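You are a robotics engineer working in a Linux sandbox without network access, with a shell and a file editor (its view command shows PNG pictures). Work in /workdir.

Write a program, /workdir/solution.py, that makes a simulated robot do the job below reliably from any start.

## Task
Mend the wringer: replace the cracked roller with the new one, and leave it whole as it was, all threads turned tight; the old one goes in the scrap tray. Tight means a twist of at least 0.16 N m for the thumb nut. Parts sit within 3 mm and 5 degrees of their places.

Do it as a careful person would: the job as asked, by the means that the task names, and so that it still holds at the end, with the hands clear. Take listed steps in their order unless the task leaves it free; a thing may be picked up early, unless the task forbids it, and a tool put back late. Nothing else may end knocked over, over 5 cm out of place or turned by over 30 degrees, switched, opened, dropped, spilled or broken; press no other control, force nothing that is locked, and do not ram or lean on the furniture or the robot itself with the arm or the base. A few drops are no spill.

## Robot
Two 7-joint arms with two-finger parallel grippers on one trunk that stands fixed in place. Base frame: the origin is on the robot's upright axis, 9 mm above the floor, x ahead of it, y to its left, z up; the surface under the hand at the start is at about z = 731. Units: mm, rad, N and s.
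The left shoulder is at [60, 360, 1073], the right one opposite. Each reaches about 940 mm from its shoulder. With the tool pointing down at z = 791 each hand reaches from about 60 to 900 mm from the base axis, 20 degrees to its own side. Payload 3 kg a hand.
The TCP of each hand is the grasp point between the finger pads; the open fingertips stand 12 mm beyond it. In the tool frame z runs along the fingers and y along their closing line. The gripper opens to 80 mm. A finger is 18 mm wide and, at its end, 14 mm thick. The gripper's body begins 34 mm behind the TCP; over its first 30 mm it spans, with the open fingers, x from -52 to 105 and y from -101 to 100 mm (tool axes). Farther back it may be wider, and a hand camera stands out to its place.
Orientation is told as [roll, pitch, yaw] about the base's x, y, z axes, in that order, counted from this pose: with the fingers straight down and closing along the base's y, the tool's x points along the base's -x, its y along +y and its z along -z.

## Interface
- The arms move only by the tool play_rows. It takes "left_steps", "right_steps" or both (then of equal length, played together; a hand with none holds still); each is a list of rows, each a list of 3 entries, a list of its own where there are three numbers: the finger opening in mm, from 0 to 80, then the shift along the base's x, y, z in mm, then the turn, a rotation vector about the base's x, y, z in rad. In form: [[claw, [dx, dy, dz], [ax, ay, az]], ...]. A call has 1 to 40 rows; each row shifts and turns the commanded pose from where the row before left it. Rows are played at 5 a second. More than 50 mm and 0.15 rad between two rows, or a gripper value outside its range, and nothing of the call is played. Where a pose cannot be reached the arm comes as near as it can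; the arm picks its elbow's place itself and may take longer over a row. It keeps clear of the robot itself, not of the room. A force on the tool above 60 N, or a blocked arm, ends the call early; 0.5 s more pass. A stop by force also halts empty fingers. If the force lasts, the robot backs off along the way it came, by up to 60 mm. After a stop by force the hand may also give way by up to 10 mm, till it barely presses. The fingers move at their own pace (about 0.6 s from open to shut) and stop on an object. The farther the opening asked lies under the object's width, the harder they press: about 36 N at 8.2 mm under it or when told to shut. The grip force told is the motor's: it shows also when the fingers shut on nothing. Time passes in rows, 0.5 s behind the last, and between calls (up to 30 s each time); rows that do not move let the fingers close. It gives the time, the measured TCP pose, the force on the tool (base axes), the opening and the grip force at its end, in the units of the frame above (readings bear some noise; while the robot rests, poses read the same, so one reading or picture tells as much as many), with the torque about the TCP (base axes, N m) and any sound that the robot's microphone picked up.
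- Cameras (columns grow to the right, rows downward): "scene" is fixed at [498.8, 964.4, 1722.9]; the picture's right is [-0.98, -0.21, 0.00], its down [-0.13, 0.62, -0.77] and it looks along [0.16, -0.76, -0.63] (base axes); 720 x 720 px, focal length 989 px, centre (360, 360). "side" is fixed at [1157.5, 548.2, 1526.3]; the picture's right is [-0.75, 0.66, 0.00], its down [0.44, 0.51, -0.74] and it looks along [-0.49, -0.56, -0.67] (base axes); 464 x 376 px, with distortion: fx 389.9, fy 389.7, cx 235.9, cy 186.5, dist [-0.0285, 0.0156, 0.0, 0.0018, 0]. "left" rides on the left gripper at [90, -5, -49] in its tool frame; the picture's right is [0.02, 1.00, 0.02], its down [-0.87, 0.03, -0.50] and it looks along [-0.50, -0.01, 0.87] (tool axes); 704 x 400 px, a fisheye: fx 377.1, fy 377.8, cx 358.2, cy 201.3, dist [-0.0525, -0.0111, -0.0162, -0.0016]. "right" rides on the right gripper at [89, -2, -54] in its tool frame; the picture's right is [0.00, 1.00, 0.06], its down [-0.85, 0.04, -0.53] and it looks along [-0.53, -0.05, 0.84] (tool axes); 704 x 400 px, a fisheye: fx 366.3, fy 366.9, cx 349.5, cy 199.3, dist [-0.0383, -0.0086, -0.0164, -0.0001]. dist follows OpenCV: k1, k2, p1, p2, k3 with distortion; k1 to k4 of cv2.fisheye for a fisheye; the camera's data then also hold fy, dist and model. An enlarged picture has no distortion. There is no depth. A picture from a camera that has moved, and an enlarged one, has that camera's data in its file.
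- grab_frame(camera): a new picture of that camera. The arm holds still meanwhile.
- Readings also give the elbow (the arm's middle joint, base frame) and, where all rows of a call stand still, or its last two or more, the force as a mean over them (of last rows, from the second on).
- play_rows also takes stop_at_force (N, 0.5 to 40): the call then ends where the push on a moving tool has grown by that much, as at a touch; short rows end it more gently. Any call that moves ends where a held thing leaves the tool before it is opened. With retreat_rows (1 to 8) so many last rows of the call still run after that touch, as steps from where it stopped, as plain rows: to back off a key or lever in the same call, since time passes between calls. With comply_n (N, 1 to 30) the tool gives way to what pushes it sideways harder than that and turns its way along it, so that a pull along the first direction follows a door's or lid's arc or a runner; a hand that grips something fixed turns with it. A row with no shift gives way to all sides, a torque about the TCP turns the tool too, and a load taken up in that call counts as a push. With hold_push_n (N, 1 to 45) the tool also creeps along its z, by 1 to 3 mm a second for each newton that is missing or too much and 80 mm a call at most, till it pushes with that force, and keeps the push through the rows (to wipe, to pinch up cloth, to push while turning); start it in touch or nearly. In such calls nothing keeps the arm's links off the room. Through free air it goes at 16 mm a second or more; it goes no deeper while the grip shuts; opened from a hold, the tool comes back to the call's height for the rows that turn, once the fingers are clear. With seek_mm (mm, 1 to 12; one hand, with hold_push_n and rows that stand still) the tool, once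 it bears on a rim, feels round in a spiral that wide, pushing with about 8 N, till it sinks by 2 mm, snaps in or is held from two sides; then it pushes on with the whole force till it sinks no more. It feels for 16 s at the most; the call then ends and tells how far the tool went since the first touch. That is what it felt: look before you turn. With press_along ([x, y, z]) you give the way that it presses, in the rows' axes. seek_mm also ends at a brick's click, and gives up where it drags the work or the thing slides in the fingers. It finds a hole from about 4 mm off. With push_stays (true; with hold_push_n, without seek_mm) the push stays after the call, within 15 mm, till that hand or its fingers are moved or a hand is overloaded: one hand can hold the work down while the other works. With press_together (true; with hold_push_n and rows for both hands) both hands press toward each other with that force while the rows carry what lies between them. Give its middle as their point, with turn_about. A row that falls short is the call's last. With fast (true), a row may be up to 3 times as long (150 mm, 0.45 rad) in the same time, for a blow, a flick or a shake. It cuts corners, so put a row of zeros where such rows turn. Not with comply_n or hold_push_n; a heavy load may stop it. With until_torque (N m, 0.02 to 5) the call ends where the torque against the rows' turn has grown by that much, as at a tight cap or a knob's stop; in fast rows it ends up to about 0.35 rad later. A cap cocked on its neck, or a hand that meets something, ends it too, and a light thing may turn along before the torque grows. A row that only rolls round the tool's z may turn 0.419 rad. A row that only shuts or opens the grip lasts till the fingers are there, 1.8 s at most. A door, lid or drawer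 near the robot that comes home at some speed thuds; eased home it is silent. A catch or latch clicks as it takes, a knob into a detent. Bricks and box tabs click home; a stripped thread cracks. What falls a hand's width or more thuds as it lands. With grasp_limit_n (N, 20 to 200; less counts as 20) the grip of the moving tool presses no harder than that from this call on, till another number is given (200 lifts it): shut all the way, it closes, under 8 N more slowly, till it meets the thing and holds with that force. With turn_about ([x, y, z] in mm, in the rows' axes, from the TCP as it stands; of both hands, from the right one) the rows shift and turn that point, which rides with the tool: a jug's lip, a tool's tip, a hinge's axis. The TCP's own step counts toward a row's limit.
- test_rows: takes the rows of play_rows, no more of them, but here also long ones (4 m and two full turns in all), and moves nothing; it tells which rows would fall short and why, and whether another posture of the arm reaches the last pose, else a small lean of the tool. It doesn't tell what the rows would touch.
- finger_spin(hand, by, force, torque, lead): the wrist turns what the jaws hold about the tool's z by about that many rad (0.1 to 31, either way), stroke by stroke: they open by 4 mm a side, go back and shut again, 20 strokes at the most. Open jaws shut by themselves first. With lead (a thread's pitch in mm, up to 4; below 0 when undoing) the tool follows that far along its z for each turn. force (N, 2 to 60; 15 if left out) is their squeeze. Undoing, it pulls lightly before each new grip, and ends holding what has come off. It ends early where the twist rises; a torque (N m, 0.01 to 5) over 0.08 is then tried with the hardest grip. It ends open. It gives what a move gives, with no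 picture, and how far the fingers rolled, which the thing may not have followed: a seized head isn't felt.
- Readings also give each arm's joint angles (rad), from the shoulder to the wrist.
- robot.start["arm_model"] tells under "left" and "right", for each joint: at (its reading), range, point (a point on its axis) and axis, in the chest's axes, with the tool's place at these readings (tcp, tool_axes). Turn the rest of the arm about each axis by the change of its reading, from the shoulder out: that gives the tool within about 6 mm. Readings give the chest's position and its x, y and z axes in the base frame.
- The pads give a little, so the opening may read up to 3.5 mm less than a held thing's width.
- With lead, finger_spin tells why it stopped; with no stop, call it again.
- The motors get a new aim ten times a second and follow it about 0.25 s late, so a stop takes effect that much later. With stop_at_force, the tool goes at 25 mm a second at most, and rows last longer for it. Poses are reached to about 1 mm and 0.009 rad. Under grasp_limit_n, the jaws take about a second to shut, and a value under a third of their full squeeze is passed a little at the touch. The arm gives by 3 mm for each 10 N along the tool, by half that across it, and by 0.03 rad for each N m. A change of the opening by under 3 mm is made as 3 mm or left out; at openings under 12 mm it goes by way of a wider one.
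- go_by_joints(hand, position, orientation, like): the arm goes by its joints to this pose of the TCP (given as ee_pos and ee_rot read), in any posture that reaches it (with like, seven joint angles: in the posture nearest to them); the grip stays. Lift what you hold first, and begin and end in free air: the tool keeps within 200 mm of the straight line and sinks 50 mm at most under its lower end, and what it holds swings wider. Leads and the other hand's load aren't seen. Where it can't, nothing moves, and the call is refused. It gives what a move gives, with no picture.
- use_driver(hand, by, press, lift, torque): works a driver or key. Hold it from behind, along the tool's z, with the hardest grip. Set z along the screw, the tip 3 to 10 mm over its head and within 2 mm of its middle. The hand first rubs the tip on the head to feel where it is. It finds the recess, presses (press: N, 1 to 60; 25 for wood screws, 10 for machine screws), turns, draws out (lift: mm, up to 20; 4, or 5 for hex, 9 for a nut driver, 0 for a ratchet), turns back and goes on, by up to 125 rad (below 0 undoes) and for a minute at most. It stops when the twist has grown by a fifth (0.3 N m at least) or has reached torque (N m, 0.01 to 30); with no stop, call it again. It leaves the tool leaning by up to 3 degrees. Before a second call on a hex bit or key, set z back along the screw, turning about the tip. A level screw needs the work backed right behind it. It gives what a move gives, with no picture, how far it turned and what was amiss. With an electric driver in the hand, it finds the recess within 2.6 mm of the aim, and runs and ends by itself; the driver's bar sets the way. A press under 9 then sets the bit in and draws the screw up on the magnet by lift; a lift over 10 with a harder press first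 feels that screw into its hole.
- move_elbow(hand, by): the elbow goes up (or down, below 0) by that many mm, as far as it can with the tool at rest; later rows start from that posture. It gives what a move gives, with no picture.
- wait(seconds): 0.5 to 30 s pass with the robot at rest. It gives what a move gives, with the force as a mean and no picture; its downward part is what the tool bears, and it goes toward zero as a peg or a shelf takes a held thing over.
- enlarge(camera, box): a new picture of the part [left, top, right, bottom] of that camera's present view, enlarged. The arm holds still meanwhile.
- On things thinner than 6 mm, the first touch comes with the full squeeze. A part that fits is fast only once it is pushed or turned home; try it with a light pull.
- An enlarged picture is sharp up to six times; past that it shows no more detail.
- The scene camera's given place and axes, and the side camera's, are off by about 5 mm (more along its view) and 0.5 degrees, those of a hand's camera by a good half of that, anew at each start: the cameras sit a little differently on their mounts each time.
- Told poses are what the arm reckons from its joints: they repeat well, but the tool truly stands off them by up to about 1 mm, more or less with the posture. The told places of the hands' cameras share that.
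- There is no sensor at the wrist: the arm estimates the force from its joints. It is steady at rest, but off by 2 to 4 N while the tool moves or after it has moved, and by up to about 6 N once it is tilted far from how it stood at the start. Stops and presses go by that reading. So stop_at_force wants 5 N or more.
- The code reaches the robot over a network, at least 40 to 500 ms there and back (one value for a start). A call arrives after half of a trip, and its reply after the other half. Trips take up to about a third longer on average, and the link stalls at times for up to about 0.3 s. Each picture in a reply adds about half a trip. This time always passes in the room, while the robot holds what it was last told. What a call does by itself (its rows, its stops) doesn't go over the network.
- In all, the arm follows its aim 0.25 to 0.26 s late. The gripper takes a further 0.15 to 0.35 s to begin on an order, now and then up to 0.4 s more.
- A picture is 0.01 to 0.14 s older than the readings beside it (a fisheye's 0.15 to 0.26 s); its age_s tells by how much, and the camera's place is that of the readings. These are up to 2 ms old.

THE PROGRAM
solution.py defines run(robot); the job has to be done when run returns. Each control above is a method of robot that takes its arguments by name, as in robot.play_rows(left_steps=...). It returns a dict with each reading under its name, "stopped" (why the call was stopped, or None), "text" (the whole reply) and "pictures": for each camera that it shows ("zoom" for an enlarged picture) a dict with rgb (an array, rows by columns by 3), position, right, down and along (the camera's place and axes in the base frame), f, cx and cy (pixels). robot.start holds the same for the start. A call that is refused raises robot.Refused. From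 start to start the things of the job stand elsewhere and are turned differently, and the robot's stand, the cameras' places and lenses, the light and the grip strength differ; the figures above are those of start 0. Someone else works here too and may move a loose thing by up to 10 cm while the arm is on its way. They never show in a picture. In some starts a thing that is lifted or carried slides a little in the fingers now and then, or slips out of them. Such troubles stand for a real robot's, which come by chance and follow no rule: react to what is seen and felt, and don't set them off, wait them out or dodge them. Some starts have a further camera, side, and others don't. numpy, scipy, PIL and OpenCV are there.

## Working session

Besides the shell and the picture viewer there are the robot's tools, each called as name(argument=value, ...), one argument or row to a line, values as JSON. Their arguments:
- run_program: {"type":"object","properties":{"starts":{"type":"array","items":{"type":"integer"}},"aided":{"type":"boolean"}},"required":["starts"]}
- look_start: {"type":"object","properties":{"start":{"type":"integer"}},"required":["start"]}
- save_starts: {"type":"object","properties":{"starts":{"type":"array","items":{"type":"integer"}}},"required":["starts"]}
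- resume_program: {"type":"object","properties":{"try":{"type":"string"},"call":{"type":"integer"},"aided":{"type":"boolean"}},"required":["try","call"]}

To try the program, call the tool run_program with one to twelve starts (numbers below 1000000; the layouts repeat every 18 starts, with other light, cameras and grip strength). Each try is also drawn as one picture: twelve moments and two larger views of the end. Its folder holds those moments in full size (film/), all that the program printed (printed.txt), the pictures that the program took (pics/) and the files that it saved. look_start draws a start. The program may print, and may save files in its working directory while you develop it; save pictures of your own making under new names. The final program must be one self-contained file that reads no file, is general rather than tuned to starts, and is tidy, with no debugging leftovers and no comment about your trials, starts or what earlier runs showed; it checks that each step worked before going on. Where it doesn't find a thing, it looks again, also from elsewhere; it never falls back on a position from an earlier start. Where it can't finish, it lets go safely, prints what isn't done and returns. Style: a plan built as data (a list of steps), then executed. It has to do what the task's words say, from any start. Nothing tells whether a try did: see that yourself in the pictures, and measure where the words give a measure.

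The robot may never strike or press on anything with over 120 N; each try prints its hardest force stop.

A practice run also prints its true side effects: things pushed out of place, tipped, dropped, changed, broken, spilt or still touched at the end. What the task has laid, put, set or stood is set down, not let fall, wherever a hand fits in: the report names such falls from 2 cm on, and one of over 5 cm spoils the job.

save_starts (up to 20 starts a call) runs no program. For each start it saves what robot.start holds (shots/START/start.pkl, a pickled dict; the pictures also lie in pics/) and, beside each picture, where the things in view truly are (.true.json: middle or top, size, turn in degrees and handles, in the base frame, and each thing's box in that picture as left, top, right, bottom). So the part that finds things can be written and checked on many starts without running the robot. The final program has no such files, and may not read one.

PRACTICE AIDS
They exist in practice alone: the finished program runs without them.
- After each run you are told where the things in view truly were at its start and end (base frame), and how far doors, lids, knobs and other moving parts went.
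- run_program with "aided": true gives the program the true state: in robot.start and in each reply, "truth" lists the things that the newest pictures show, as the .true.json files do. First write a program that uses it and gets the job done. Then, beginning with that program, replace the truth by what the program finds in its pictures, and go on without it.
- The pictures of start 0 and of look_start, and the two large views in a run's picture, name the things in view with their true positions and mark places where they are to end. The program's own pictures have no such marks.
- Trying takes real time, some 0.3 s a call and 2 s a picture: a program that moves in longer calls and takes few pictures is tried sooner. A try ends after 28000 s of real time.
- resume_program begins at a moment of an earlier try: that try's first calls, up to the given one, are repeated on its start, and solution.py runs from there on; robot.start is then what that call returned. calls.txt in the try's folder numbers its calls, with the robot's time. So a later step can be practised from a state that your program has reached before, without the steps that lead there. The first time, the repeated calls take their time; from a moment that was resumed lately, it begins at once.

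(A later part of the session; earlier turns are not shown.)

```bash
cd /workdir && cat src/a_geometry.py src/b_vision.py
```

```text
"""Mend the hand wringer: swap its cracked roller for the new one.

Every part is found by fitting its outline to pictures of the hand cameras, on the
bench before it is gripped and again in the fingers before it is fitted.
Lengths are in mm, angles in rad; poses are 4 x 4 matrices in the base frame.
"""
import itertools

import cv2
import numpy as np
from scipy.optimize import least_squares
from scipy.spatial.transform import Rotation

HANDS = ("left", "right")
X, Y, UP = np.eye(3)


class Trouble(Exception):
    """A step cannot be finished."""


class Missing(Trouble):
    """A part is nowhere on the bench."""


# ---------------------------------------------------------------- poses

def shift(x=0.0, y=0.0, z=0.0):
    pose = np.eye(4)
    pose[:3, 3] = x, y, z
    return pose


def turn(x=0.0, y=0.0, z=0.0):
    pose = np.eye(4)
    pose[:3, :3] = Rotation.from_rotvec([x, y, z]).as_matrix()
    return pose


def from_angles(values):
    """The pose for x, y, z, roll, pitch and yaw."""
    return shift(*values[:3]) @ turn(z=values[5]) @ turn(y=values[4]) @ turn(x=values[3])


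def inv(pose):
    return np.linalg.inv(pose)


def apply(pose, points):
    return np.asarray(points, float) @ pose[:3, :3].T + pose[:3, 3]


def place(pose):
    return pose[:3, 3].copy()


def heading(pose):
    return float(np.arctan2(pose[1, 0], pose[0, 0]))


def raised(pose, by):
    return shift(z=by) @ pose


def at_height(pose, z):
    return raised(pose, z - pose[2, 3])


def nudged(pose, step):
    """The pose shifted by step[:3] and turned about its own origin by step[3:], in base axes."""
    out = turn(*step[3:]) @ pose
    out[:3, 3] = pose[:3, 3] + step[:3]
    return out


def gap(start, end):
    """The step that nudges start into end."""
    spin = Rotation.from_matrix(end[:3, :3] @ start[:3, :3].T).as_rotvec()
    return np.r_[end[:3, 3] - start[:3, 3], spin]


def cheapest(options):
    """The option whose first entry, its cost, is least."""
    return min(options, key=lambda option: option[0])


def wrap(angle):
    return (angle + np.pi) % (2 * np.pi) - np.pi


def norm(vectors):
    return np.linalg.norm(vectors, axis=-1)


def ring(radius, z, count=48):
    angles = np.arange(count) * 2 * np.pi / count
    return np.c_[radius * np.cos(angles), radius * np.sin(angles), np.full(count, float(z))]


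def drum(radius, low, high, bevel):
    """Corners of a cylinder about z with bevelled rims."""
    return np.vstack([ring(radius - bevel, low), ring(radius, low + bevel),
                      ring(radius, high - bevel), ring(radius - bevel, high)])


def box(xs, ys, zs):
    return np.array(list(itertools.product(xs, ys, zs)), float)


def cloud(low, high, pitch=12.0):
    """Points that fill the box between two corners."""
    return box(*[np.linspace(a, b, int(np.ceil((b - a) / pitch)) + 1) for a, b in zip(low, high)])


def tube(radius, low, high, pitch=12.0):
    """Points on the wall of a cylinder about z."""
    return np.vstack([ring(radius, z, 12) for z in np.linspace(low, high, int((high - low) / pitch) + 2)])


def slab(length, width, low, high, corner, bevel):
    """Corners of a box with rounded upright edges and bevelled rims."""
    points = apply(turn(z=np.pi / 48), drum(corner, low, high, bevel))
    points[:, :2] += np.sign(points[:, :2]) * [length / 2 - corner, width / 2 - corner]
    return points


# ---------------------------------------------------------------- pictures

COARSE = 2.5
CELL = 5.0
FLOOR_PLAN = np.moveaxis(np.mgrid[0:1250:CELL, -1100:1100:CELL, 0:1][..., 0], 0, 2)


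def cells(points):
    """The indices of the floor plan's cells under the points."""
    index = np.round((points - FLOOR_PLAN[0, 0]) / CELL)[..., :2]
    return tuple(np.clip(index, 0, np.array(FLOOR_PLAN.shape[:2]) - 1).astype(int).T)


def camera_pose(picture):
    axes = np.column_stack([picture["right"], picture["down"], picture["along"]])
    pose = shift(*picture["position"])
    pose[:3, :3] = Rotation.from_matrix(axes).as_matrix()
    return pose


def to_pixels(lens, points):
    """Pixels of points that are given in the camera's axes."""
    side = np.maximum(norm(points[..., :2]), 1e-9)
    if lens.get("model") == "fisheye":
        angle = np.arctan2(side, points[..., 2])
        bent = angle * np.polyval([*lens["dist"][::-1], 1.0], np.minimum(angle, 1.2) ** 2)
    else:
        bent = side / np.maximum(points[..., 2], 0.02 * side)
        if "dist" in lens:
            bent = bent * np.polyval([lens["dist"][1], lens["dist"][0], 1.0], np.minimum(bent, 1.0) ** 2)
    focal = [lens["f"], lens.get("fy", lens["f"])]
    return points[..., :2] * (bent / side)[..., None] * focal + [lens["cx"], lens["cy"]]


def sample(image, pixels):
    """Values of an image at a table of pixels."""
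    return cv2.remap(image, pixels.astype(np.float32), None, cv2.INTER_LINEAR, borderMode=cv2.BORDER_REPLICATE)


def ramp(values, zero, one):
    return np.clip((values - zero) / (one - zero), 0, 1).astype(np.float32)


def within(corners, pixels, margin=0.0):
    """Which pixels lie in the convex hull of the corners, grown by the margin."""
    hull = cv2.convexHull(corners.astype(np.float32))[:, 0].astype(float)
    sides = np.roll(hull, -1, 0) - hull
    outward = sides[:, ::-1] * [1, -1] / np.maximum(norm(sides), 1e-9)[:, None]
    return (pixels @ outward.T - (hull * outward).sum(1)).max(-1) < margin


class View:
    """A picture with its camera. Its tones are log brightness, redness and yellowness, against the bench's."""

    def __init__(self, picture, correction=np.eye(4), screens=(), cast=None):
        self.lens = picture
        self.told = camera_pose(picture)
        self.pose = self.told @ correction
        self.screens = list(screens)
        smooth = cv2.GaussianBlur(np.asarray(picture["rgb"], np.float32), (0, 0), 1.0)
        red, green, blue = np.moveaxis(np.log(smooth + 10), 2, 0)
        tones = np.dstack([(red + green) / 2, 2 * (red - green), 1.5 * (green - blue)])
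        usual = np.median(tones[::4, ::4], axis=(0, 1))
        self.cast = usual[1:] if cast is None else cast
        self.tones = tones - np.float32([usual[0], *self.cast])
        self.size = np.array(tones.shape[1::-1])

    def pixels(self, points):
        return to_pixels(self.lens, apply(inv(self.pose), points))

    def shows(self, pixels, margin=4):
        """Which pixels are in the picture and not behind a screen such as a finger."""
        seen = ((pixels > margin) & (pixels < self.size - 1 - margin)).all(-1)
        for screen in self.screens:
            seen &= ~within(self.pixels(screen), pixels)
        return seen

    def from_above(self, measure, z):
        """A measure of the tones at each cell of the floor plan, on the level z; NaN where it is not seen."""
        pixels = self.pixels(FLOOR_PLAN + z * UP)
        return np.where(self.shows(pixels), sample(measure(self.tones), pixels), np.nan)


def footprint_match(plan, length, width, yaw):
    """At each cell: how well an oblong there is filled, and its surroundings are not."""
    cells = np.arange(-(length // CELL // 2) - 6, length // CELL // 2 + 7) * CELL
    local = apply(turn(z=-yaw), np.stack(np.meshgrid(cells, cells, [0], indexing="ij"), -1)[:, :, 0])
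    outside = (np.abs(local[..., :2]) - [length / 2, width / 2]).max(-1)
    core, rim = outside < 0, (outside > 4) & (outside < 20)
    return cv2.filter2D(plan, -1, core / core.sum() - 0.7 * rim / rim.sum(), borderType=cv2.BORDER_CONSTANT)


def likely_places(views, layers, count=1, allowed=True):
    """Scores and level poses of the best places for a stack of oblongs (tint, level, length, width)."""
    plans = []
    for tint, z, *_ in layers:
        maps = np.array([view.from_above(tint, z) for view in views])
        plans.append((np.nansum(maps, 0) / np.maximum(np.isfinite(maps).sum(0), 1)).astype(np.float32))
    yaws = np.arange(0, np.pi, 20 / layers[0][2])
    scores = np.array([np.mean([footprint_match(plan, *layer[2:], yaw) for plan, layer in zip(plans, layers)], 0)
                       for yaw in yaws])
    best, places = scores.max(0) * allowed, []
    for _ in range(count):
        cell = np.unravel_index(best.argmax(), best.shape)
        places.append((best[cell], shift(*FLOOR_PLAN[cell]) @ turn(z=yaws[scores[:, cell[0], cell[1]].argmax()])))
        best[norm(FLOOR_PLAN - FLOOR_PLAN[cell]) < 20 + layers[0][2] / 4] = -1
    return places


class Shape:
    """Convex solids, the flat marks on them (loop and the way it faces) and a test of their colour."""

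    def __init__(self, solids, marks, tint, tolerance=0.3):
        self.solids, self.marks, self.tint, self.tolerance = solids, marks, tint, tolerance
        self.corners = np.vstack(solids)
        self.low, self.high = self.corners.min(0), self.corners.max(0)
        self.middle = (self.low + self.high) / 2

    def scaled(self, by):
        marks = [(mark * by, way) for mark, way in self.marks]
        return Shape([solid * by for solid in self.solids], marks, self.tint, self.tolerance)

    def likeness(self, view):
        return 0.2 + 0.8 * self.tint(view.tones)

    def bulk(self, pose, margin=0.0):
        return apply(pose, cloud(self.low - margin, self.high + margin))

    def outline(self, view, pose, count):
        """Points on the visible edges, and beside each a point 1 mm farther out, in the shape's axes."""
        eye = inv(pose) @ view.pose
        hulls = [view.pixels(apply(pose, solid)) for solid in self.solids]
        marks = [m for m, way in self.marks if (place(eye) - m[0]) @ way > 0.15 * norm(place(eye) - m[0])]
        points, outward, weights = [np.zeros((0, 3))], [np.zeros((0, 2))], [np.zeros(0)]
        for number, corners in enumerate([*self.solids, *marks]):
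            flat = view.pixels(apply(pose, corners)).astype(np.float32)
            loop = corners[cv2.convexHull(flat, returnPoints=False)[:, 0]]
            loop = np.vstack([loop, loop[:1]])
            along = np.r_[0, np.cumsum(norm(np.diff(loop, axis=0)))]
            stations = np.linspace(0, along[-1], int(np.clip(2 * along[-1], 60, 900)))
            dense = np.column_stack([np.interp(stations, along, loop[:, k]) for k in range(3)])
            pixels = view.pixels(apply(pose, dense))
            sides = np.diff(pixels, axis=0)
            keep = view.shows(pixels[:-1]) & (norm(sides) > 1e-6)
            if number < len(hulls):
                for other in hulls[:number] + hulls[number + 1:]:
                    keep &= ~within(other, pixels[:-1], 1.0)
            points.append(dense[:-1][keep])
            outward.append(sides[keep][:, ::-1] * [1, -1] / norm(sides[keep])[:, None])
            weights.append(norm(sides[keep]))
        points, outward, weights = np.vstack(points), np.vstack(outward), np.cumsum(np.concatenate(weights))
        if len(points) < 12:
            return None
        chosen = np.searchsorted(weights, (np.arange(count) + 0.5) / count * weights[-1])
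        return points[chosen], points[chosen] + outward[chosen] @ eye[:3, :2].T


def freedoms(shifts=(), turns=(), lever=(0, 0, 0)):
    """The steps that a fit may take: shifts along some directions, and turns about others at the end of a lever."""
    return np.array([[*d, 0, 0, 0] for d in shifts] + [[*np.cross(d, lever), *d] for d in turns], float)


def contrast(view, likeness, edge, pose, steps, slack):
    """For each step from the pose: how well the outline parts the shape's colour from another."""
    spins = Rotation.from_rotvec(steps[:, 3:]).as_matrix() @ pose[:3, :3]
    origins = (place(pose) + steps[:, :3])[:, None]
    reach = slack * (edge[1] - edge[0])
    inner = view.pixels((edge[0] - reach) @ spins.transpose(0, 2, 1) + origins)
    outer = view.pixels((edge[0] + reach) @ spins.transpose(0, 2, 1) + origins)
    differs = ramp(norm(sample(view.tones, inner) - sample(view.tones, outer)), 0.04, 0.3)
    alike = sample(likeness, inner) * (1 - 0.5 * sample(likeness, outer))
    return (alike * differs * ((inner > 0) & (inner < view.size)).all(-1)).mean(1)


def lattice(counts):
    return np.array(list(itertools.product(*[range(-n, n + 1) for n in counts])), float)


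def sensitivity(view, edge, pose, ways):
    """How far each outline point seems to move outward, in mm, for a unit step along each way."""
    pixels = view.pixels(apply(pose, edge[0]))
    normals = view.pixels(apply(pose, edge[1])) - pixels
    normals /= norm(normals)[:, None] ** 2
    return np.column_stack([((view.pixels(apply(nudged(pose, 1e-3 * way), edge[0])) - pixels) * normals).sum(1)
                            for way in ways]) * 1e3


def rough_poses(view, shape, pose, ways, count):
    """The best few poses, well apart, on a grid of steps of up to one along each way."""
    edge = shape.outline(view, pose, 80)
    if edge is None:
        return []
    moves = sensitivity(view, edge, pose, ways) / COARSE
    counts = np.clip(np.ceil(1.6 * np.sqrt((moves ** 2).mean(0)) - 0.4), 0, 16).astype(int)
    grid = lattice(counts) / np.maximum(counts, 1)
    merit = contrast(view, shape.likeness(view), edge, pose, grid @ ways, COARSE) - 0.01 * norm(grid)
    poses = []
    while len(poses) < count and merit.max() > 0:
        best = grid[merit.argmax()]
        poses.append(nudged(pose, best @ ways))
        merit[(((grid - best) @ moves.T) ** 2).mean(1) < 1] = 0
    return poses


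def narrow_down(view, shape, pose, ways, slacks):
    """Go on to the best pose of ever finer grids."""
    likeness = shape.likeness(view)
    edge = shape.outline(view, pose, 120)
    for slack in slacks if edge else ():
        moves = sensitivity(view, edge, pose, ways) / slack
        values, axes = np.linalg.eigh(moves.T @ moves / len(moves) / 0.5 ** 2 + 25 * np.eye(len(ways)))
        grid = lattice([4 if len(ways) < 4 else 2] * len(ways)) @ (axes / np.sqrt(values)).T
        merit = contrast(view, likeness, edge, pose, grid @ ways, slack) - 0.01 * norm(grid)
        pose = nudged(pose, grid[merit.argmax()] @ ways)
    return pose


def match_edges(view, shape, pose, slack):
    """Outline points, how many mm outside each the nearest sharp edge lies, and where there is one."""
    edge = shape.outline(view, pose, 160)
    if edge is None:
        return None
    pixels = view.pixels(apply(pose, edge[0]))
    normals = view.pixels(apply(pose, edge[1])) - pixels
    per_mm = norm(normals)[:, None]
    normals /= per_mm
    reach = np.maximum(slack * per_mm, 2.5)
    offsets = np.arange(-np.ceil(reach.max()) - 14, np.ceil(reach.max()) + 15)
    across = pixels[:, None] + offsets[:, None] * normals[:, None]
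    profile = np.mean([sample(view.tones, across + aside * normals[:, None, ::-1] * [1, -1])
                       for aside in (-4, -2, 0, 2, 4)], 0)
    slope = norm(profile[:, 2:] - profile[:, :-2])
    before, middle, after = slope[:, :-2], slope[:, 1:-1], slope[:, 2:]
    offsets = offsets[2:-2]
    grain = np.quantile(slope, 0.3, axis=1)[:, None]
    peaks = (middle >= before) & (middle > after) & (middle > 0.02 + 2.5 * grain) & (np.abs(offsets) <= reach)
    merit = peaks * np.sqrt(np.minimum(middle, 0.5)) * (1 - 0.5 * np.abs(offsets) / reach)
    best = np.arange(len(pixels)), merit.argmax(1)
    bend = np.maximum(2 * middle[best] - before[best] - after[best], 1e-6)
    found = offsets[best[1]] + np.clip((after[best] - before[best]) / (2 * bend), -0.5, 0.5)
    return edge, found / per_mm[:, 0], peaks[best]


def refine(view, shape, pose, ways, slacks):
    """Draw the outline onto the edges. Gives the pose and the share of edges that bear out its least sure way."""
    stiffness = np.diag(np.where(norm(ways[:, 3:]) > 0, 20, 0.2))
    for slack in slacks:
        matches = match_edges(view, shape, pose, slack)
        if matches is None:
            return pose, 0.0
        edge, misses, found = matches
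        slopes = sensitivity(view, edge, pose, ways)
        step = np.zeros(len(ways))
        for _ in range(5):
            weighted = slopes.T * found / (1 + ((misses - slopes @ step) / (0.3 * slack)) ** 2)
            step = np.linalg.solve(weighted @ slopes + stiffness ** 2, weighted @ misses)
        pose = nudged(pose, step @ ways)
    agree = np.r_[found & (np.abs(misses - slopes @ step) < 0.8 * slack), np.ones(len(ways), bool)]
    moves = np.linalg.qr(np.vstack([slopes, 5 * stiffness]))[0][agree]
    return pose, np.linalg.eigvalsh(moves.T @ moves).min()


def fit(view, shape, pose, ways, spans):
    """The pose of the shape within the spans of the given one, and how sure that is, from 0 to 1."""
    fine = max(shape.tolerance, 1.6 * norm(place(pose) - place(view.pose)) / view.lens["f"])
    spanned = ways * np.array(spans, float)[:, None]
    starts = [narrow_down(view, shape, rough, spanned, np.geomspace(COARSE, fine, 5)[1:])
              for rough in rough_poses(view, shape, pose, spanned, 4)]
    results = [(pose, 0.0)]
    for start in [refine(view, shape, pose, ways, [COARSE, 0.6 * COARSE])[0], *starts]:
        near, share = refine(view, shape, start, ways, fine * np.array([2.5, 2.0, 1.6]))
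        edge = shape.outline(view, near, 120)
        if edge:
            parted, = contrast(view, shape.likeness(view), edge, near, np.zeros((1, 6)), 2 * fine)
            strayed = np.abs(gap(pose, near) @ np.linalg.pinv(spanned)).max()
            results.append((near, float(share * np.sqrt(parted) / (1 + (0.6 * strayed) ** 4))))
    return max(results, key=lambda result: result[1])
```

```bash
cd /workdir && cat src/c_parts.py src/d_arm.py
```

```text
# ---------------------------------------------------------------- the wringer's design
# Sizes at scale 1. The wringer's axes: x along the rollers, y toward the robot, z up from the bench.

STUD_X, STUD_TOP, POST_TOP = 152.0, 200.0, 150.0
BLOCK_X = 120.0
ROLLER_Z, BLOCK_Z, BAR_Z, NUT_Z = 115.5, 161.5, 177.0, 193.5
NUT_TOP = 4.5
THREAD_PITCH, THREAD_TURNS = 1.25, 6.5
BASE_LENGTH, BASE_WIDTH, BASE_HEIGHT = 364.0, 108.0, 9.0
TRAY_LENGTH, TRAY_WIDTH, TRAY_HEIGHT, TRAY_WALL = 310.0, 100.0, 30.0, 4.0
ROUGH_SCALE, ROUGH_BENCH = 0.96, 738.0


def is_brass(tones):
    return np.maximum(ramp(tones[..., 2], 0.2, 0.7), 0.5 * ramp(tones[..., 0], 0.3, 0.6))


def is_dark_wood(tones):
    return ramp(tones[..., 1], 0.3, 0.65)


def is_light_wood(tones):
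    return ramp(tones[..., 1] + tones[..., 2], 0.15, 0.45)


def is_white(tones):
    return ramp(tones[..., 0], 0.0, 0.3) * ramp(norm(tones[..., 1:]), 0.5, 0.25)


def is_red(tones):
    return ramp(tones[..., 1], 0.45, 0.8) * ramp(tones[..., 1] - tones[..., 2], 0.2, 0.5)


def is_green(tones):
    return ramp(tones[..., 1], -0.15, -0.35) * ramp(tones[..., 0], 0.0, -0.3)


def is_bench(tones):
    tones = cv2.medianBlur(tones, 5)
    return ramp(norm(tones[..., 1:]), 0.2, 0.1) * ramp(np.abs(tones[..., 0] + 0.1), 0.5, 0.4)


def nut_shape():
    """Its origin is the middle of the knurled head; a boss hangs below."""
    marks = [(ring(14.2, 4.5), UP), (ring(4.25, 4.5), UP), (ring(14.2, -4.5), -UP), (ring(4.25, -8.5), -UP)]
    return Shape([drum(15.05, -4.5, 4.5, 0.8), drum(8, -8.5, -4.5, 0.3)], marks, is_brass)


def block_shape():
    """Its origin is the middle of the head; two cheeks and the web between them hang below."""
    cheeks = [slab(5, 28, -36, -8, 1.0, 0.6) + 11.5 * s * X for s in (-1, 1)]
    joints = [(box([13.8 * s], [-12, 12], [-8.3, -7.5]), s * X) for s in (-1, 1)]
    grooves = [(box([-9, 9], [14 * s], [-36, -8]), s * Y) for s in (-1, 1)]
    solids = [slab(28, 28, -8, 8, 2.0, 1.2), *cheeks, box([-8, 8], [-5.7, 5.7], [-40, -8])]
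    return Shape(solids, joints + grooves, is_light_wood)


def bar_shape():
    holes = [(ring(5.0, 7.5 * s) + x * X, s * UP) for x in (-STUD_X, STUD_X) for s in (-1, 1)]
    return Shape([slab(340, 32, -7.5, 7.5, 8, 1.2)], holes, is_dark_wood)


def roller_shape(tint):
    drums = drum(19.9, -100, 100, 1.0), drum(9, -110.5, 110.5, 0.6), drum(6, -133, 133, 0.6)
    ends = [(apply(turn(y=np.pi / 2), ring(19.5, 99.7 * s)), s * X) for s in (-1, 1)]
    return Shape([apply(turn(y=np.pi / 2), d) for d in drums], ends, tint)


def tray_shape():
    return Shape([slab(TRAY_LENGTH, TRAY_WIDTH, 0, TRAY_HEIGHT, 8, 1.0)], [], is_red, tolerance=2.4)


def spot_wringer(views):
    """How well a green base under a wooden bar shows in the views, and its rough pose."""
    sizes = ROUGH_SCALE * np.array([[BASE_HEIGHT, BASE_LENGTH, BASE_WIDTH], [BAR_Z, 340, 40]]) + ROUGH_BENCH * X
    (score, pose), = likely_places(views, [(is_green, *sizes[0]), (is_dark_wood, *sizes[1])])
    faces_away = pose[:3, 1] @ place(pose) > 0
    return score, raised(pose, ROUGH_BENCH) @ turn(z=np.pi * faces_away)


# ---------------------------------------------------------------- the arms
# A hand's axes: the fingers point along -z and close along y; the camera sits on the side of -x.

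FINGERTIP = 12.3
REACH = 695.0
WRIST_RANGE = 2.6


def hand_blocks(opening):
    """Opposite corners of the fingers, the gripper's body, the camera and the wrist."""
    fingers = [([-9, y, -FINGERTIP], [9, y + 14, 34]) for y in (opening / 2, -opening / 2 - 14)]
    return [*fingers, ([-40, -101, 34], [40, 101, 120]), ([-107, -45, 48], [53, 45, 120]),
            ([-62, -62, 120], [62, 62, 300])]


def lowest(hand, opening):
    """The height of the hand's lowest corner."""
    return min(apply(hand, box(*np.transpose(block)))[:, 2].min() for block in hand_blocks(opening))


def centred(pose):
    """A part's pose in the hand, as flat fingers hold it: in the middle between them, and square to them."""
    across = pose[:3, np.abs(pose[1, :3]).argmax()]
    return nudged(pose, np.r_[-pose[1, 3] * Y, np.cross(across * np.sign(across[1]), Y)])


class Arm:
    def __init__(self, robot, name):
        self.robot, self.name = robot, name
        self.side = 1 if name == "left" else -1
        self.shoulder = np.add(robot.start["chest position"], [60, 360 * self.side, 0])
        self.home = shift(*self.shoulder) @ shift(340, 110 * self.side, 10)
        self.note(robot.start)
        self.aim = self.pose
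        self.opening = 80.0
        self.load_width = None
        self.steady = True
        self.lens = robot.start["pictures"][name]
        self.mount = inv(self.pose) @ camera_pose(self.lens)
        self.correction, self.gauged = np.eye(4), False
        self.cast = None

    def note(self, reply):
        self.pose = from_angles([*reply[f"{self.name}_ee_pos"], *reply[f"{self.name}_ee_rot"]])
        self.width = reply[f"{self.name}_grip_width"]
        self.twist = reply[f"{self.name}_torque"][2]

    def wrist(self, pose):
        """Where the forearm ends when the hand is in this pose."""
        top = apply(pose, 207 * UP)
        inward = np.cross(np.cross(pose[:3, 2], self.shoulder - top), pose[:3, 2])
        return top + 88 * inward / norm(inward)

    def stretch(self, pose):
        return norm(self.wrist(pose) - self.shoulder)

    def clearances(self, pose, opening, points):
        """How far each of the points is from the hand in this pose."""
        x, y, z = apply(inv(pose), points).T
        blocks = [np.max([x0 - x, x - x1, y0 - y, y - y1, z0 - z, z - z1], 0)
                  for (x0, y0, z0), (x1, y1, z1) in hand_blocks(opening)]
        return np.min([*blocks, norm(points - self.wrist(pose)) - 65], 0)

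    def bearing(self, point):
        return np.arctan2(point[1] - self.shoulder[1], point[0] - self.shoulder[0])

    def middle_yaw(self, point):
        """The hand's yaw at this point when the last joint is in the middle of its range."""
        return self.bearing(point) - self.side * np.pi / 4

    def wound(self, pose):
        return abs(wrap(heading(pose) - self.middle_yaw(place(pose))))

    def strain(self, pose):
        """0 for an easy pose, about 1 at the end of the arm's range, and more beyond it."""
        return max(0, self.stretch(pose) - REACH) / 15 + max(0, self.wound(pose) - WRIST_RANGE) / 0.2

    def effort(self, pose):
        """The cost of working in this pose; an arm whose camera is not gauged is a last resort."""
        return self.strain(pose) + self.stretch(pose) / 2000 + self.wound(pose) / 10 + 1.5 * (not self.gauged)

    def drawn_in(self, pose):
        """The pose, moved toward the shoulder as far as it is out of reach."""
        back = max(0, self.stretch(pose) - REACH - 5)
        return shift(*apply(turn(z=self.bearing(place(pose))), -back * X)) @ pose

    def angles(self, pose):
        roll, pitch, yaw = Rotation.from_matrix(pose[:3, :3]).as_euler("xyz")
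        middle = self.middle_yaw(place(pose))
        return np.r_[place(pose), roll, pitch, middle + wrap(yaw - middle)]

    def path(self, targets, pace):
        poses, last = [], self.angles(self.aim)
        for end in map(self.angles, targets):
            count = int(max(norm(end[:3] - last[:3]) / pace, np.abs(end[3:] - last[3:]).sum() / 0.145)) + 1
            poses += [from_angles(values) for values in np.linspace(last, end, count + 1)[1:]]
            last = end
        return poses

    def rows(self, poses):
        steps = map(gap, poses, poses[1:])
        return [[float(self.opening), step[:3].tolist(), step[3:].tolist()] for step in steps]

    def play(self, poses, **options):
        """Play one row for each pose. Tells whether all of them were played."""
        for first in range(0, len(poses), 40):
            batch = [self.aim, *poses[first:first + 40]]
            reply = self.robot.play_rows(**{f"{self.name}_steps": self.rows(batch)}, **options)
            self.aim = batch[-1]
            self.note(reply)
            self.steady = False
            if reply["stopped"]:
                self.aim = self.pose
                self.pause()
            self.check_load()
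            if reply["stopped"]:
                return False
        return True

    def check_load(self):
        if self.load_width and self.width < self.load_width - 5:
            self.load_width = None
            raise Trouble("it slipped out of the fingers")

    def pause(self):
        if not self.steady:
            self.note(self.robot.wait(seconds=0.5))
            self.steady = True

    def move(self, *targets, pace=45.0):
        """Go through free air, and see to it that the hand arrives."""
        for _ in range(3):
            if not self.play(self.path(targets, pace)):
                raise Trouble(f"the {self.name} hand was stopped on its way")
            if self.in_step():
                return
            targets = targets[-1:]
        if norm(place(self.pose) - place(targets[-1])) > 4:
            raise Trouble(f"the {self.name} hand cannot reach {place(targets[-1]).round()}")

    def in_step(self):
        """Whether the free hand stands where it was sent. If not, go on from where it stands."""
        miss = gap(self.aim, self.pose)
        if norm(miss[:3]) < 1.6 and norm(miss[3:]) < 0.016:
            return True
        self.pause()
        self.aim = self.pose
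        return False

    def route(self, target, level):
        """Up to the level, across, and down to the target, in short steps at the end."""
        rise = max(level - target[2, 3], 0)
        stops = [at_height(self.aim, max(level, self.aim[2, 3])), raised(target, rise)]
        stops += [raised(target, z) for z in (48, 36, 24, 12) if z < rise]
        return [*map(self.drawn_in, stops), target]

    def reaches(self, *targets):
        poses = [self.aim] + self.path(targets, 80)
        poses = [poses[int(n)] for n in np.linspace(0, len(poses) - 1, min(len(poses), 40))]
        reply = self.robot.test_rows(**{f"{self.name}_steps": self.rows(poses)})
        return "fall short" not in reply["text"]

    def feel(self, *targets, force=8.0, pace=5.0):
        """Move till something is touched. Tells whether something was."""
        return not self.play(self.path(targets, pace), stop_at_force=force)

    def hover(self, target, height):
        """Go to that height over the target. Gives the aim that makes up for the arm's sideways lag there."""
        self.move(raised(target, height), pace=12)
        return nudged(target, gap(self.pose, self.aim) * [1, 1, 0, 1, 1, 1])

    def lower(self, target):
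        """Come down till something bears the hand, gently near the target. Tells whether something does."""
        heights = [*np.arange(self.aim[2, 3] - target[2, 3] - 1, 4, -3), *np.arange(3, -5, -1.2), -7, -10, -13]
        return self.feel(*[raised(target, z) for z in heights], force=7)

    def jaws(self, opening, **options):
        self.opening = opening
        self.load_width = None
        self.play([self.aim] * 2, **options)
        self.steady = True

    def screens(self):
        """What the hand hides from its own camera: the two fingers and the gripper's body."""
        inner = self.width / 2
        fingers = [np.vstack([box([-10, 10], [s * (inner - 0.5), s * (inner + 15)], [-13.3, 8]),
                              box([-12, 12], [s * (inner + 8), s * (inner + 30)], [30, 45])]) for s in (-1, 1)]
        return [apply(self.pose, corners) for corners in [*fingers, box([-33, 50], [-100, 0, 100], [33, 45])]]

    def glance(self):
        """The hand camera's whole picture."""
        self.pause()
        return View(self.robot.grab_frame(camera=self.name)["pictures"][self.name], self.correction, self.screens())

    def look(self, points):
        """A square of the hand camera's picture around the points, enlarged."""
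        self.pause()
        size = np.array(self.lens["rgb"].shape[1::-1])
        pixels = np.clip(to_pixels(self.lens, apply(inv(self.pose @ self.mount @ self.correction), points)), 0, size)
        side = int(np.clip(np.ptp(pixels, axis=0).max(), 100, size.min()))
        left, top = np.clip((pixels.min(0) + pixels.max(0) - side) / 2, 0, size - side).astype(int).tolist()
        reply = self.robot.enlarge(camera=self.name, box=[left, top, left + side, top + side])
        return View(reply["pictures"]["zoom"], self.correction, self.screens(), self.cast)
```

```bash
cd /workdir && cat src/e_things.py
```

```text
# ---------------------------------------------------------------- the things

LEVEL = freedoms([X, Y], [UP])
QUARTERS = np.arange(4) * np.pi / 2


class Part:
    """A thing with a shape and a pose; one that belongs in the wringer also has a seat and an arm that serves it."""

    round = False           # about its z
    end = 0.0               # how far from the middle its end is, if the hand that holds it cannot see that far
    entry = 0.0             # how far over its seat it enters its guides
    rests = (np.eye(4),)    # the ways in which it can lie on the bench, the proper one first

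    def __init__(self, name, shape, scale, seat=None):
        self.name, self.shape, self.scale = name, shape.scaled(scale), scale
        self.end, self.entry = self.end * scale, self.entry * scale
        self.seat = self.pose = seat
        self.seated = seat is not None
        self.handled = False    # it has been out of its seat
        self.astray = False     # it may not lie as its pose says
        self.width = self.shape.high[1] - self.shape.low[1]
        self.foot = -self.shape.low[2]
        self.arm = self.grasp = None
        self.failures = []

    def symmetries(self):
        """Turns that leave the part as it is."""
        return [np.eye(4)]

    def lookalikes(self):
        """The turns among which a picture has to decide when the part is found lying about."""
        return [np.eye(4)]

    def patch(self):
        """The level, length and width of the patch of colour that it makes on the bench."""
        length, width, height = np.ptp(self.shape.solids[0], axis=0)
        return height / 2, length, width

    def resting(self, point, turned, z):
        """The pose in which the part, so turned, rests on the level z with its middle over the point."""
        pose = shift(*point) @ turned @ shift(*-self.shape.middle)
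        return raised(pose, z - apply(pose, self.shape.corners)[:, 2].min())


class Nut(Part):
    round = True
    entry = 7.0

    def __init__(self, *args):
        super().__init__(*args)
        self.tight = shift(*place(self.seat))
        self.turns = self.thread = 0.0      # turns from tight: now, and where it comes off

    def undone(self, turns):
        return raised(self.tight, np.clip(turns, 0, THREAD_TURNS) * THREAD_PITCH * self.scale)

    def symmetries(self):
        return [turn(z=yaw) for yaw in np.arange(16) * np.pi / 8]

    def grasps(self, pose):
        """Poses of the hand on the part, each with a cost; leaning the hand gains reach."""
        return [(2 * lean, shift(z=NUT_TOP * self.scale + 2.5 + 5 * lean) @ turn(y=-lean)) for lean in (0, 0.35)]


class Block(Part):
    entry = 23.0
    rests = (np.eye(4), turn(y=np.pi / 2), turn(x=np.pi / 2))

    def lookalikes(self):
        return [turn(z=yaw) @ rest for rest in self.rests for yaw in QUARTERS]

    def patch(self):
        return self.scale * np.array([18, 44, 32])

    def grasps(self, pose):
        """A toppled block is gripped aslant, to stand it up; or from straight above, to lay it where that can be done."""
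        if pose[2, 2] < 0.5:
            return [(cost, turn(z=yaw) @ shift(4.5 * np.sign(lean), 0, 3 * np.cos(lean)) @ turn(y=lean))
                    for yaw in QUARTERS for cost, lean in ((0, -0.7), (0.2, 1.05), (1.5, -np.pi / 2), (1.5, np.pi / 2))]
        return [(lean, turn(z=yaw) @ shift(z=8 * self.scale + up) @ turn(y=-lean))
                for yaw in QUARTERS[::2] for lean, up in ((0, 1), (0.15, 3.5), (0.35, 2))]


class Bar(Part):
    end = 170.0
    entry = 28.0

    def grasps(self, pose):
        return [(lean + along / 150, turn(z=yaw) @ shift(-along, 0, 7.5 * self.scale + 0.5) @ turn(y=-lean))
                for yaw in QUARTERS[::2] for lean in (0, 0.08, 0.15) for along in (0, 20, 40)]


class Roller(Part):
    end = 100.0
    entry = 33.0

    def symmetries(self):
        return [turn(z=yaw) @ turn(x=roll) for yaw in QUARTERS[::2] for roll in np.linspace(-0.65, 0.65, 11)]

    def grasps(self, pose):
        return [(cost + abs(along) / 40, shift(along, 0, 3) @ turn(y=lean))
                for cost, lean in ((0, 0.08), (0.7, -0.18), (0.8, 0.3)) for along in (0, -18, 18, -36, 36)]


class Wringer:
    def __init__(self, pose, scale):
        self.pose, self.scale = pose, scale
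        self.bench = pose[2, 3]
        self.top = self.bench + STUD_TOP * scale
        self.posts = [self.points([solid + s * STUD_X * X]) for s in (-1, 1)
                      for solid in (drum(4.8, POST_TOP, STUD_TOP, 0), drum(10.4, 100, POST_TOP, 0))]
        side = np.vstack([cloud([112, -42 + 0.18 * z, z], [128, 42 - 0.18 * z, z]) for z in range(10, 155, 12)]
                         + [tube(10.4, 10, POST_TOP) + STUD_X * X, tube(4, POST_TOP, STUD_TOP) + STUD_X * X])
        base, crank = cloud([-182, -54, 9], [182, 54, 9]), cloud([-260, -65, 15], [-165, 65, 140])
        lower_roller = apply(shift(z=ROLLER_Z - 40) @ turn(y=np.pi / 2), tube(20, -100, 100))
        self.bulk = self.points([side, side * [-1, 1, 1], base, crank, lower_roller])
        self.plan = apply(inv(pose), FLOOR_PLAN)
        self.surroundings = (np.abs(self.plan[..., :2] - [0, -30]) < [700, 270]).all(-1)

    def points(self, groups):
        return apply(self.pose, np.vstack(groups) * self.scale)

    def at(self, x, z):
        return self.pose @ shift(x * self.scale, 0, z * self.scale)

    def parts(self):
        k = self.scale
        parts = [Bar("bar", bar_shape(), k, self.at(0, BAR_Z)), Part("tray", tray_shape(), k),
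                 Roller("old roller", roller_shape(is_light_wood), k, self.at(0, ROLLER_Z)),
                 Roller("new roller", roller_shape(is_white), k, self.at(0, ROLLER_Z))]
        for hand, s in zip(HANDS, (1, -1)):
            parts += [Nut(f"{hand} nut", nut_shape(), k, self.at(s * STUD_X, NUT_Z)),
                      Block(f"{hand} block", block_shape(), k, self.at(s * BLOCK_X, BLOCK_Z))]
        return {part.name: part for part in parts}


def gauge(sights, touches, rough):
    """The wringer and the errors of the hand cameras, from sights of its two nuts and a touch on each.

    A sight is (nut, hand, the camera's told pose, the nut's place in the camera's axes at the rough scale);
    a touch is (nut, the height of its top). Nuts and hands are counted left, right.
    """
    def unpack(values):
        nuts = values[:6].reshape(2, 3)
        return nuts, norm(nuts[0] - nuts[1]) / (2 * STUD_X), [nudged(np.eye(4), e) for e in values[6:].reshape(2, 6)]

    def misses(values):
        nuts, scale, errors = unpack(values)
        out = [values[6:] / np.tile([2.5, 2.5, 4, 0.004, 0.004, 0.004], 2)]
        for nut, hand, told, seen in sights:
            expected, ray = apply(inv(told @ errors[hand]), nuts[nut]), seen / norm(seen)
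            out += [np.cross(expected, ray) / 0.3, [(expected @ ray - norm(seen) * scale / rough.scale) / 1.0]]
        return np.concatenate(out + [[(nuts[nut, 2] + NUT_TOP * scale - top) / 0.15] for nut, top in touches])

    start = np.r_[place(rough.at(STUD_X, NUT_Z)), place(rough.at(-STUD_X, NUT_Z)), np.zeros(12)]
    best = least_squares(misses, start, x_scale="jac")
    nuts, scale, errors = unpack(best.x)
    if np.abs(best.fun).max() > 8 or not 0.8 < scale < 1.15:
        raise Trouble("the measures of the nuts do not agree")
    along = nuts[0] - nuts[1]
    pose = shift(*nuts.mean(0)) @ shift(z=-NUT_Z * scale) @ turn(z=np.arctan2(along[1], along[0]))
    return Wringer(pose, scale), errors
```

```bash
cd /workdir && sed -n 1,330p src/f_job.py
```

```text
# ---------------------------------------------------------------- the job

SURE = 0.25         # the least sureness of a fit that is believed
CERTAIN = 0.4       # the sureness that ends a search
DETOUR = 3.0        # the cost of setting a part down to grip it anew
SWAY = 2.2          # the radius of the circles in which a part feels for its guides
TIGHT = 0.22        # N m: the twist that a nut has to stand, with a margin
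ATTEMPTS = 6


class Job:
    def __init__(self, robot):
        self.robot = robot
        self.arms = [Arm(robot, name) for name in HANDS]
        self.wringer = self.vacant = None
        self.parts = {}
        self.troubled = False
        self.load = self.source = None      # the part in the hand, and where on the bench it lay
        self.seen = self.held = self.held_at_first = None       # its pose in the hand

    # ------------------------------------------------------------ getting about

    def safe_level(self):
        hang = self.load.foot + abs(self.held[2, 3]) if self.load else 0
        return self.wringer.top + 22 + max(hang, 20)

    def use(self, arm):
        """Make this the working arm; the other one gets out of its way."""
        for other in self.arms:
            if other is not arm:
                self.send_home(other)
        self.arm = arm
        return arm

    def send_home(self, arm):
        if norm(place(arm.aim) - place(arm.home)) > 20:
            arm.move(*arm.route(arm.home, self.safe_level() + 40))

    def cramped(self, hand):
        """Whether the working hand would be within a finger's breadth of the wringer or the bench in this pose."""
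        arm = self.arm
        return min(*arm.clearances(hand, arm.opening, self.machine()), lowest(hand, arm.opening) - self.wringer.bench) < 14

    def go(self, target):
        """Pass over the wringer and come down to the target; where room is short, slowly and by feel."""
        arm, clear = self.arm, target
        while self.cramped(clear):
            clear = raised(clear, 8)
        arm.move(*arm.route(clear, self.safe_level()))
        if clear is not target and arm.feel(target, force=10, pace=4):
            raise Trouble(f"the {arm.name} hand met something on its way down")

    def can_go(self, target):
        """Whether the arm gets there; only for a steeply leaning hand is that in doubt."""
        return target[2, 2] > 0.92 or self.arm.reaches(*self.arm.route(target, self.safe_level()))

    def overlook(self, point, distance):
        """Bring a hand's camera to look at the point from high up; a loaded hand looks past its load."""
        if self.load:
            arm, facing = self.arm, turn(z=heading(self.arm.pose))
            point = point + 190 * facing[:3, 1] * np.sign((arm.shoulder - point) @ facing[:3, 1])
        else:
            arm = self.use(min(self.arms, key=lambda a: norm(point - a.shoulder) - 100 * (a is self.arm)))
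            arm.opening, facing = 80, turn(z=arm.bearing(point))
        self.go(arm.drawn_in(shift(*(point - apply(facing @ arm.mount, distance * UP))) @ facing))
        return arm

    def loose_parts(self, but):
        return [part for part in self.parts.values() if part is not but and part.pose is not None and not part.seated]

    def machine(self):
        """Points of the wringer as it now stands."""
        return np.vstack([self.wringer.bulk] + [p.shape.bulk(p.seat) for p in self.parts.values() if p.seated])

    def obstacles(self, but):
        return np.vstack([self.machine()] + [part.shape.bulk(part.pose) for part in self.loose_parts(but)])

    def awkwardness(self, arm, hand, part, obstacles):
        """The cost of having the hand on the part in this pose: under 1 where it reaches and has room."""
        opening = part.width + 16
        room = arm.clearances(hand, opening, obstacles)
        return (arm.effort(raised(hand, 30)) + abs(hand[2, 1]) + np.sum(room < 1) / 2 + min(np.sum(room < 8) / 100, 1)
                + max(0, self.wringer.bench + 1.5 - lowest(hand, opening)))

    def easiest(self, arm, part, pose, grasp, obstacles):
        """Among the poses that are the same to the part: the least awkwardness for this grasp, and that pose."""
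        return cheapest((self.awkwardness(arm, pose @ turned @ grasp, part, obstacles), pose @ turned)
                        for turned in part.symmetries())

    # ------------------------------------------------------------ finding things

    def find_wringer(self, _, attempt):
        if attempt:
            for arm in self.arms:
                arm.move(arm.home @ shift(z=120) @ turn(z=0.3 * (attempt - 2) * arm.side) @ turn(y=-0.2))
            views = [arm.glance() for arm in self.arms]
            views.append(View(self.robot.grab_frame(camera="scene")["pictures"]["scene"]))
        else:
            views = [View(picture) for picture in self.robot.start["pictures"].values()]
        score, pose = spot_wringer(views)
        if score < 0.3:
            raise Trouble("the wringer is not to be seen")
        self.adopt(Wringer(pose, ROUGH_SCALE))
        cast = self.arm.look(apply(pose, cloud([-350, 0, 0], [350, 200, 0], 50))).cast
        sights, touches = [], []
        for number, hand in enumerate(HANDS):
            nut = self.parts[f"{hand} nut"]
            nut.arm.cast = cast
            sights += [(number, self.arms.index(nut.arm), *sight) for sight in self.sight_nut(nut)]
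            touches.append((number, self.touch_nut(nut)))
        wringer, errors = gauge(sights, touches, self.wringer)
        for number, (arm, error) in enumerate(zip(self.arms, errors)):
            arm.correction, arm.cast, arm.gauged = error, cast, any(sight[1] == number for sight in sights)
        self.adopt(wringer)

    def adopt(self, wringer):
        self.wringer, self.parts = wringer, wringer.parts()
        for part in self.parts.values():
            if part.seated:
                self.assign(part)
        spare = self.parts["new roller"]
        spare.pose, spare.seated, spare.handled = None, False, True

    def assign(self, part, *elsewhere):
        """Choose the arm and grasp for the part's seat, and other poses if given. If it can, each arm takes one nut."""
        options = []
        for arm, (cost, grasp) in itertools.product(self.arms, part.grasps(part.seat)):
            cost += sum(self.easiest(arm, part, pose, grasp, self.wringer.bulk)[0] for pose in (part.seat, *elsewhere))
            options.append((cost - 1.5 * (part.name == f"{arm.name} nut"), arm, grasp))
        _, part.arm, part.grasp = cheapest(options)

    def sight_nut(self, nut):
        """Look at the nut from afar, then from four near places: the camera's told pose and the nut in its axes."""
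        arm = self.use(nut.arm)
        arm.opening = 70
        low, high = self.sweep(nut)
        middle = (low + high) / 2
        sights = []
        for yaw, stand, span in ((middle, [45, 0, 95], 32), (middle, [5, 0, 55], 14), (low, [0, 0, 24], 12),
                                 (high, [0, 0, 22], 12), (middle, [0, 0, 20], 12)):
            facing = turn(z=yaw) @ shift(*-place(nut.grasp)) @ nut.grasp
            self.go(arm.drawn_in(shift(*place(nut.pose)) @ facing @ shift(*stand)))
            view = arm.look(nut.shape.bulk(nut.pose, 0.7 * span))
            pose, sure = fit(view, nut.shape, nut.pose, freedoms([X, Y, UP]), [span, span, min(span, 20)])
            if sure < (SURE if sights else SURE / 2):
                raise Trouble(f"the {nut.name} is not to be seen")
            nut.pose = pose
            sights.append((view.told, place(inv(view.pose) @ pose)))
        nut.pose = shift(*np.mean([apply(*sight) for sight in sights[1:]], 0))
        return sights[1:]

    def touch_nut(self, nut):
        """The height of the nut's top, felt with the fingertips astride the stud."""
        arm = nut.arm
        facing = turn(z=np.mean(self.sweep(nut))) @ shift(*-place(nut.grasp)) @ nut.grasp
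        tip = np.array([-9 * np.sign(nut.grasp[2, 0]), 0, -FINGERTIP])
        touching = shift(*place(nut.pose)) @ shift(z=NUT_TOP) @ facing @ shift(*-tip)
        arm.jaws(15)
        arm.move(raised(touching, 14))
        if not arm.feel(raised(touching, -14), force=6, pace=1.5):
            raise Trouble(f"the {nut.name} is not to be felt")
        top = apply(arm.pose, tip)[2]
        arm.move(raised(touching, 30))
        return top

    def survey_bench(self, _, attempt):
        """Map the bare bench, and find the tray and the new roller."""
        maps = []
        for x, name in ((-330, "tray"), (330, "new roller")):
            view = self.overlook(apply(self.wringer.pose, [x, 60, 0]), 420 + 20 * attempt).glance()
            maps.append(np.nan_to_num(view.from_above(is_bench, self.wringer.bench)))
            self.find(self.parts[name], view)
        self.vacant = np.max(maps, 0) > 0.5

    def find(self, part, *views):
        """Look for the part in the given views, then where it was last, then all over the bench."""
        points = [] if part.pose is None else [place(at_height(part.pose, self.wringer.bench))]
        points += list(apply(self.wringer.pose, [[0, 110, 0], [-330, 40, 0], [-560, 40, 0], [-250, -150, 0],
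                                                 [250, -150, 0], [330, 40, 0], [560, 40, 0]]))
        views = itertools.chain(views, (self.overlook(point, 370).glance() for point in points))
        best = SURE
        for sure, pose in itertools.chain.from_iterable(self.spot(part, view) for view in views):
            if sure > best:
                best, part.pose, part.seated, part.astray = sure, pose, False, False
            if sure > CERTAIN:
                return
        if best == SURE:
            raise Missing(f"the {part.name} is not to be found")

    def spot(self, part, view):
        """Enlarge the places in the view that look like the part. Yields the best fit at each, and how sure it is."""
        bench, allowed = self.wringer.bench, self.wringer.surroundings
        for other in self.loose_parts(part):
            if "tray" not in (other.name, part.name):
                allowed = allowed & (norm((FLOOR_PLAN - place(other.pose))[..., :2]) > 25)
        level, length, width = part.patch()
        for score, rough in likely_places([view], [(part.shape.tint, bench + level, length, width)], 3, allowed):
            if score > 0.2:
                guesses = [part.resting(place(rough), turn(z=heading(rough)) @ t, bench) for t in part.lookalikes()]
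                close = self.arm.look(part.shape.bulk(guesses[0], 18))
                pose, sure = max((self.fit_lying(close, part, guess, 16) for guess in guesses), key=lambda f: f[1])
                yield sure * allowed[cells(place(pose))], pose

    def fit_lying(self, view, part, pose, span):
        """Fit a part that lies on the bench; a roller may lie higher and aslant, as on its cradle."""
        if part.round:
            return fit(view, part.shape, pose, LEVEL[:2], [span, span])
        ways = freedoms([X, Y], [UP], place(pose) - apply(pose, part.shape.middle))
        pose, sure = fit(view, part.shape, pose, ways, [span, span, min(0.8, span / part.shape.high[0])])
        if isinstance(part, Roller):
            ways = freedoms([X, Y, UP], [UP, np.cross(UP, pose[:3, 0])])
            pose, sure = fit(view, part.shape, pose, ways, [8, 8, 10, 0.03, 0.08])
            pose = from_angles([*place(pose), 0, -np.arcsin(pose[2, 0]), heading(pose)])
        return pose, sure

    def inspect(self, part, arm, hand):
        """Look at a loose part from just over the hand's pose on it, or as near to that as there is room."""
        self.use(arm).opening = 70
        stand = (shift(*place(hand)) @ turn(z=heading(hand)) @ shift(min(0, 55 - part.end), 0, 50)
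                 @ turn(y=np.clip(-np.arcsin(hand[2, 0]), -0.35, 0.1)))
        away = self.wringer.pose[:3, 1] * np.sign(apply(inv(self.wringer.pose), place(hand))[1])
        while self.cramped(arm.drawn_in(stand)):
            stand = shift(*(6 * away + 3 * UP)) @ stand
        self.go(arm.drawn_in(stand))
        pose, sure = self.fit_lying(arm.look(part.shape.bulk(part.pose, 12)), part, part.pose, 10)
        part.astray = sure < SURE
        if not part.astray:
            part.pose = pose

    # ------------------------------------------------------------ picking up and setting down

    def close_on(self, part, pose, grasp):
        """Come down on the part from above and grip it."""
        arm, target = self.arm, pose @ grasp
        arm.opening = part.width + 16
        over = raised(target, apply(pose, part.shape.corners)[:, 2].max() + 16 - lowest(target, arm.opening))
        if any(map(self.cramped, arm.path([over], 15))):
            self.go(over)
        else:
            arm.move(over)
        if arm.feel(target, force=9, pace=4):
            if arm.pose[2, 3] > target[2, 3] + 5.5:
                raise Trouble(f"the fingers met something over the {part.name}")
            arm.play([raised(arm.aim, 0.5)])
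        arm.jaws(0, grasp_limit_n=200)
        if not -4.5 < arm.width - part.width < 2.5:
            raise Trouble(f"the fingers did not close on the {part.name}")
        self.take(part, pose)

    def take(self, part, pose):
        """Note how the freshly gripped part sits in the fingers."""
        self.arm.load_width = self.arm.width
        self.load, self.seen, self.source = part, centred(inv(self.arm.pose) @ pose), None
        self.held = self.seen
        part.seated, part.astray, part.handled = False, False, True
        self.held_at_first = self.check_grip(fresh=True)

    def check_grip(self, fresh=False):
        """See how the load sits in the fingers: they centre it, but it can slide and swing between them."""
        arm, part = self.arm, self.load
        arm.pause()
        arm.check_load()
        expected = arm.pose @ self.seen
        view = arm.look(part.shape.bulk(expected, 4))
        if isinstance(part, Block):
            view.screens += self.wringer.posts
        x, y, z = (expected if part.end else arm.pose)[:3, :3].T
        if not fresh:
            ways, spans = freedoms([x, y, z], [y], place(expected) - place(arm.pose)), [3 if part.end else 9, 1, 10, 0.25]
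        elif part.end:
            ways, spans = freedoms([y, z], [z]), [2, 4, 0.012]
        else:
            ways, spans = freedoms([x, y, z]), [5, 2, 5]
        pose, sure = fit(view, part.shape, expected, ways, spans)
        moved = gap(expected, pose)
        if sure > SURE and (fresh or norm(moved[:3]) > 1.2 or norm(moved[3:]) > (0.02 if part.end else 0.05)):
            self.seen = inv(arm.pose) @ pose
        self.held = centred(self.seen)
        return self.held

    def lift(self, by):
        if self.arm.feel(raised(self.arm.aim, by), force=20):
            raise Trouble(f"the {self.load.name} is caught")

    def let_go(self):
        arm, part = self.arm, self.load
        part.pose, self.load = arm.pose @ self.held, None
        arm.jaws(part.width + 14)
        arm.move(raised(arm.aim, 45), pace=25)

    def choose_grasp(self, part, goal):
        """The best arm and grasp for a loose part, and whether they bring it to the goal without a new grip."""
        obstacles, options = self.obstacles(part), []
        for arm, (cost, grasp) in itertools.product(self.arms, part.grasps(part.pose)):
            placing = self.easiest(arm, part, goal, grasp, self.wringer.bulk)[0] if part.pose[2, 2] > 0.5 else DETOUR
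            cost += (self.easiest(arm, part, part.pose, grasp, obstacles)[0] + min(2 * placing, DETOUR + 1)
                     + 0.2 * (arm is not part.arm) + sum(a is arm and np.allclose(g, grasp) for a, g in part.failures))
            options.append((cost, arm, grasp, 2 * placing < DETOUR + 1))
        return cheapest(options)[1:]

    def fetch(self, part, goal):
        """Pick a loose part up so that it can go to the goal; if need be, first stand it up or pass it on."""
        for _ in range(8):
            if part.astray:
                self.find(part)
            arm, grasp, direct = self.choose_grasp(part, goal)
            _, pose = self.easiest(arm, part, part.pose, grasp, self.obstacles(part))
            turned = inv(part.pose) @ pose
            self.inspect(part, arm, pose @ grasp)
            if part.astray:
                continue
            part.failures.append((arm, grasp))
            if not self.can_go(part.pose @ turned @ grasp):
                continue
            self.close_on(part, part.pose @ turned, grasp)
            part.failures.pop()
            self.source = arm.pose @ self.held
            self.lift(20)
            if direct:
                return
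            self.put_down(self.free_place())
            part.astray = pose[2, 2] < 0.5
        raise Trouble(f"the {part.name} cannot be picked up")

    def free_place(self):
        """The nearest bare place on the bench where the load can rest, and hands have room to leave and fetch it."""
        arm, part, plan, bench = self.arm, self.load, self.wringer.plan, self.wringer.bench
        known = self.obstacles(part)
        bare = self.vacant & (plan[..., 1] > -70)
```

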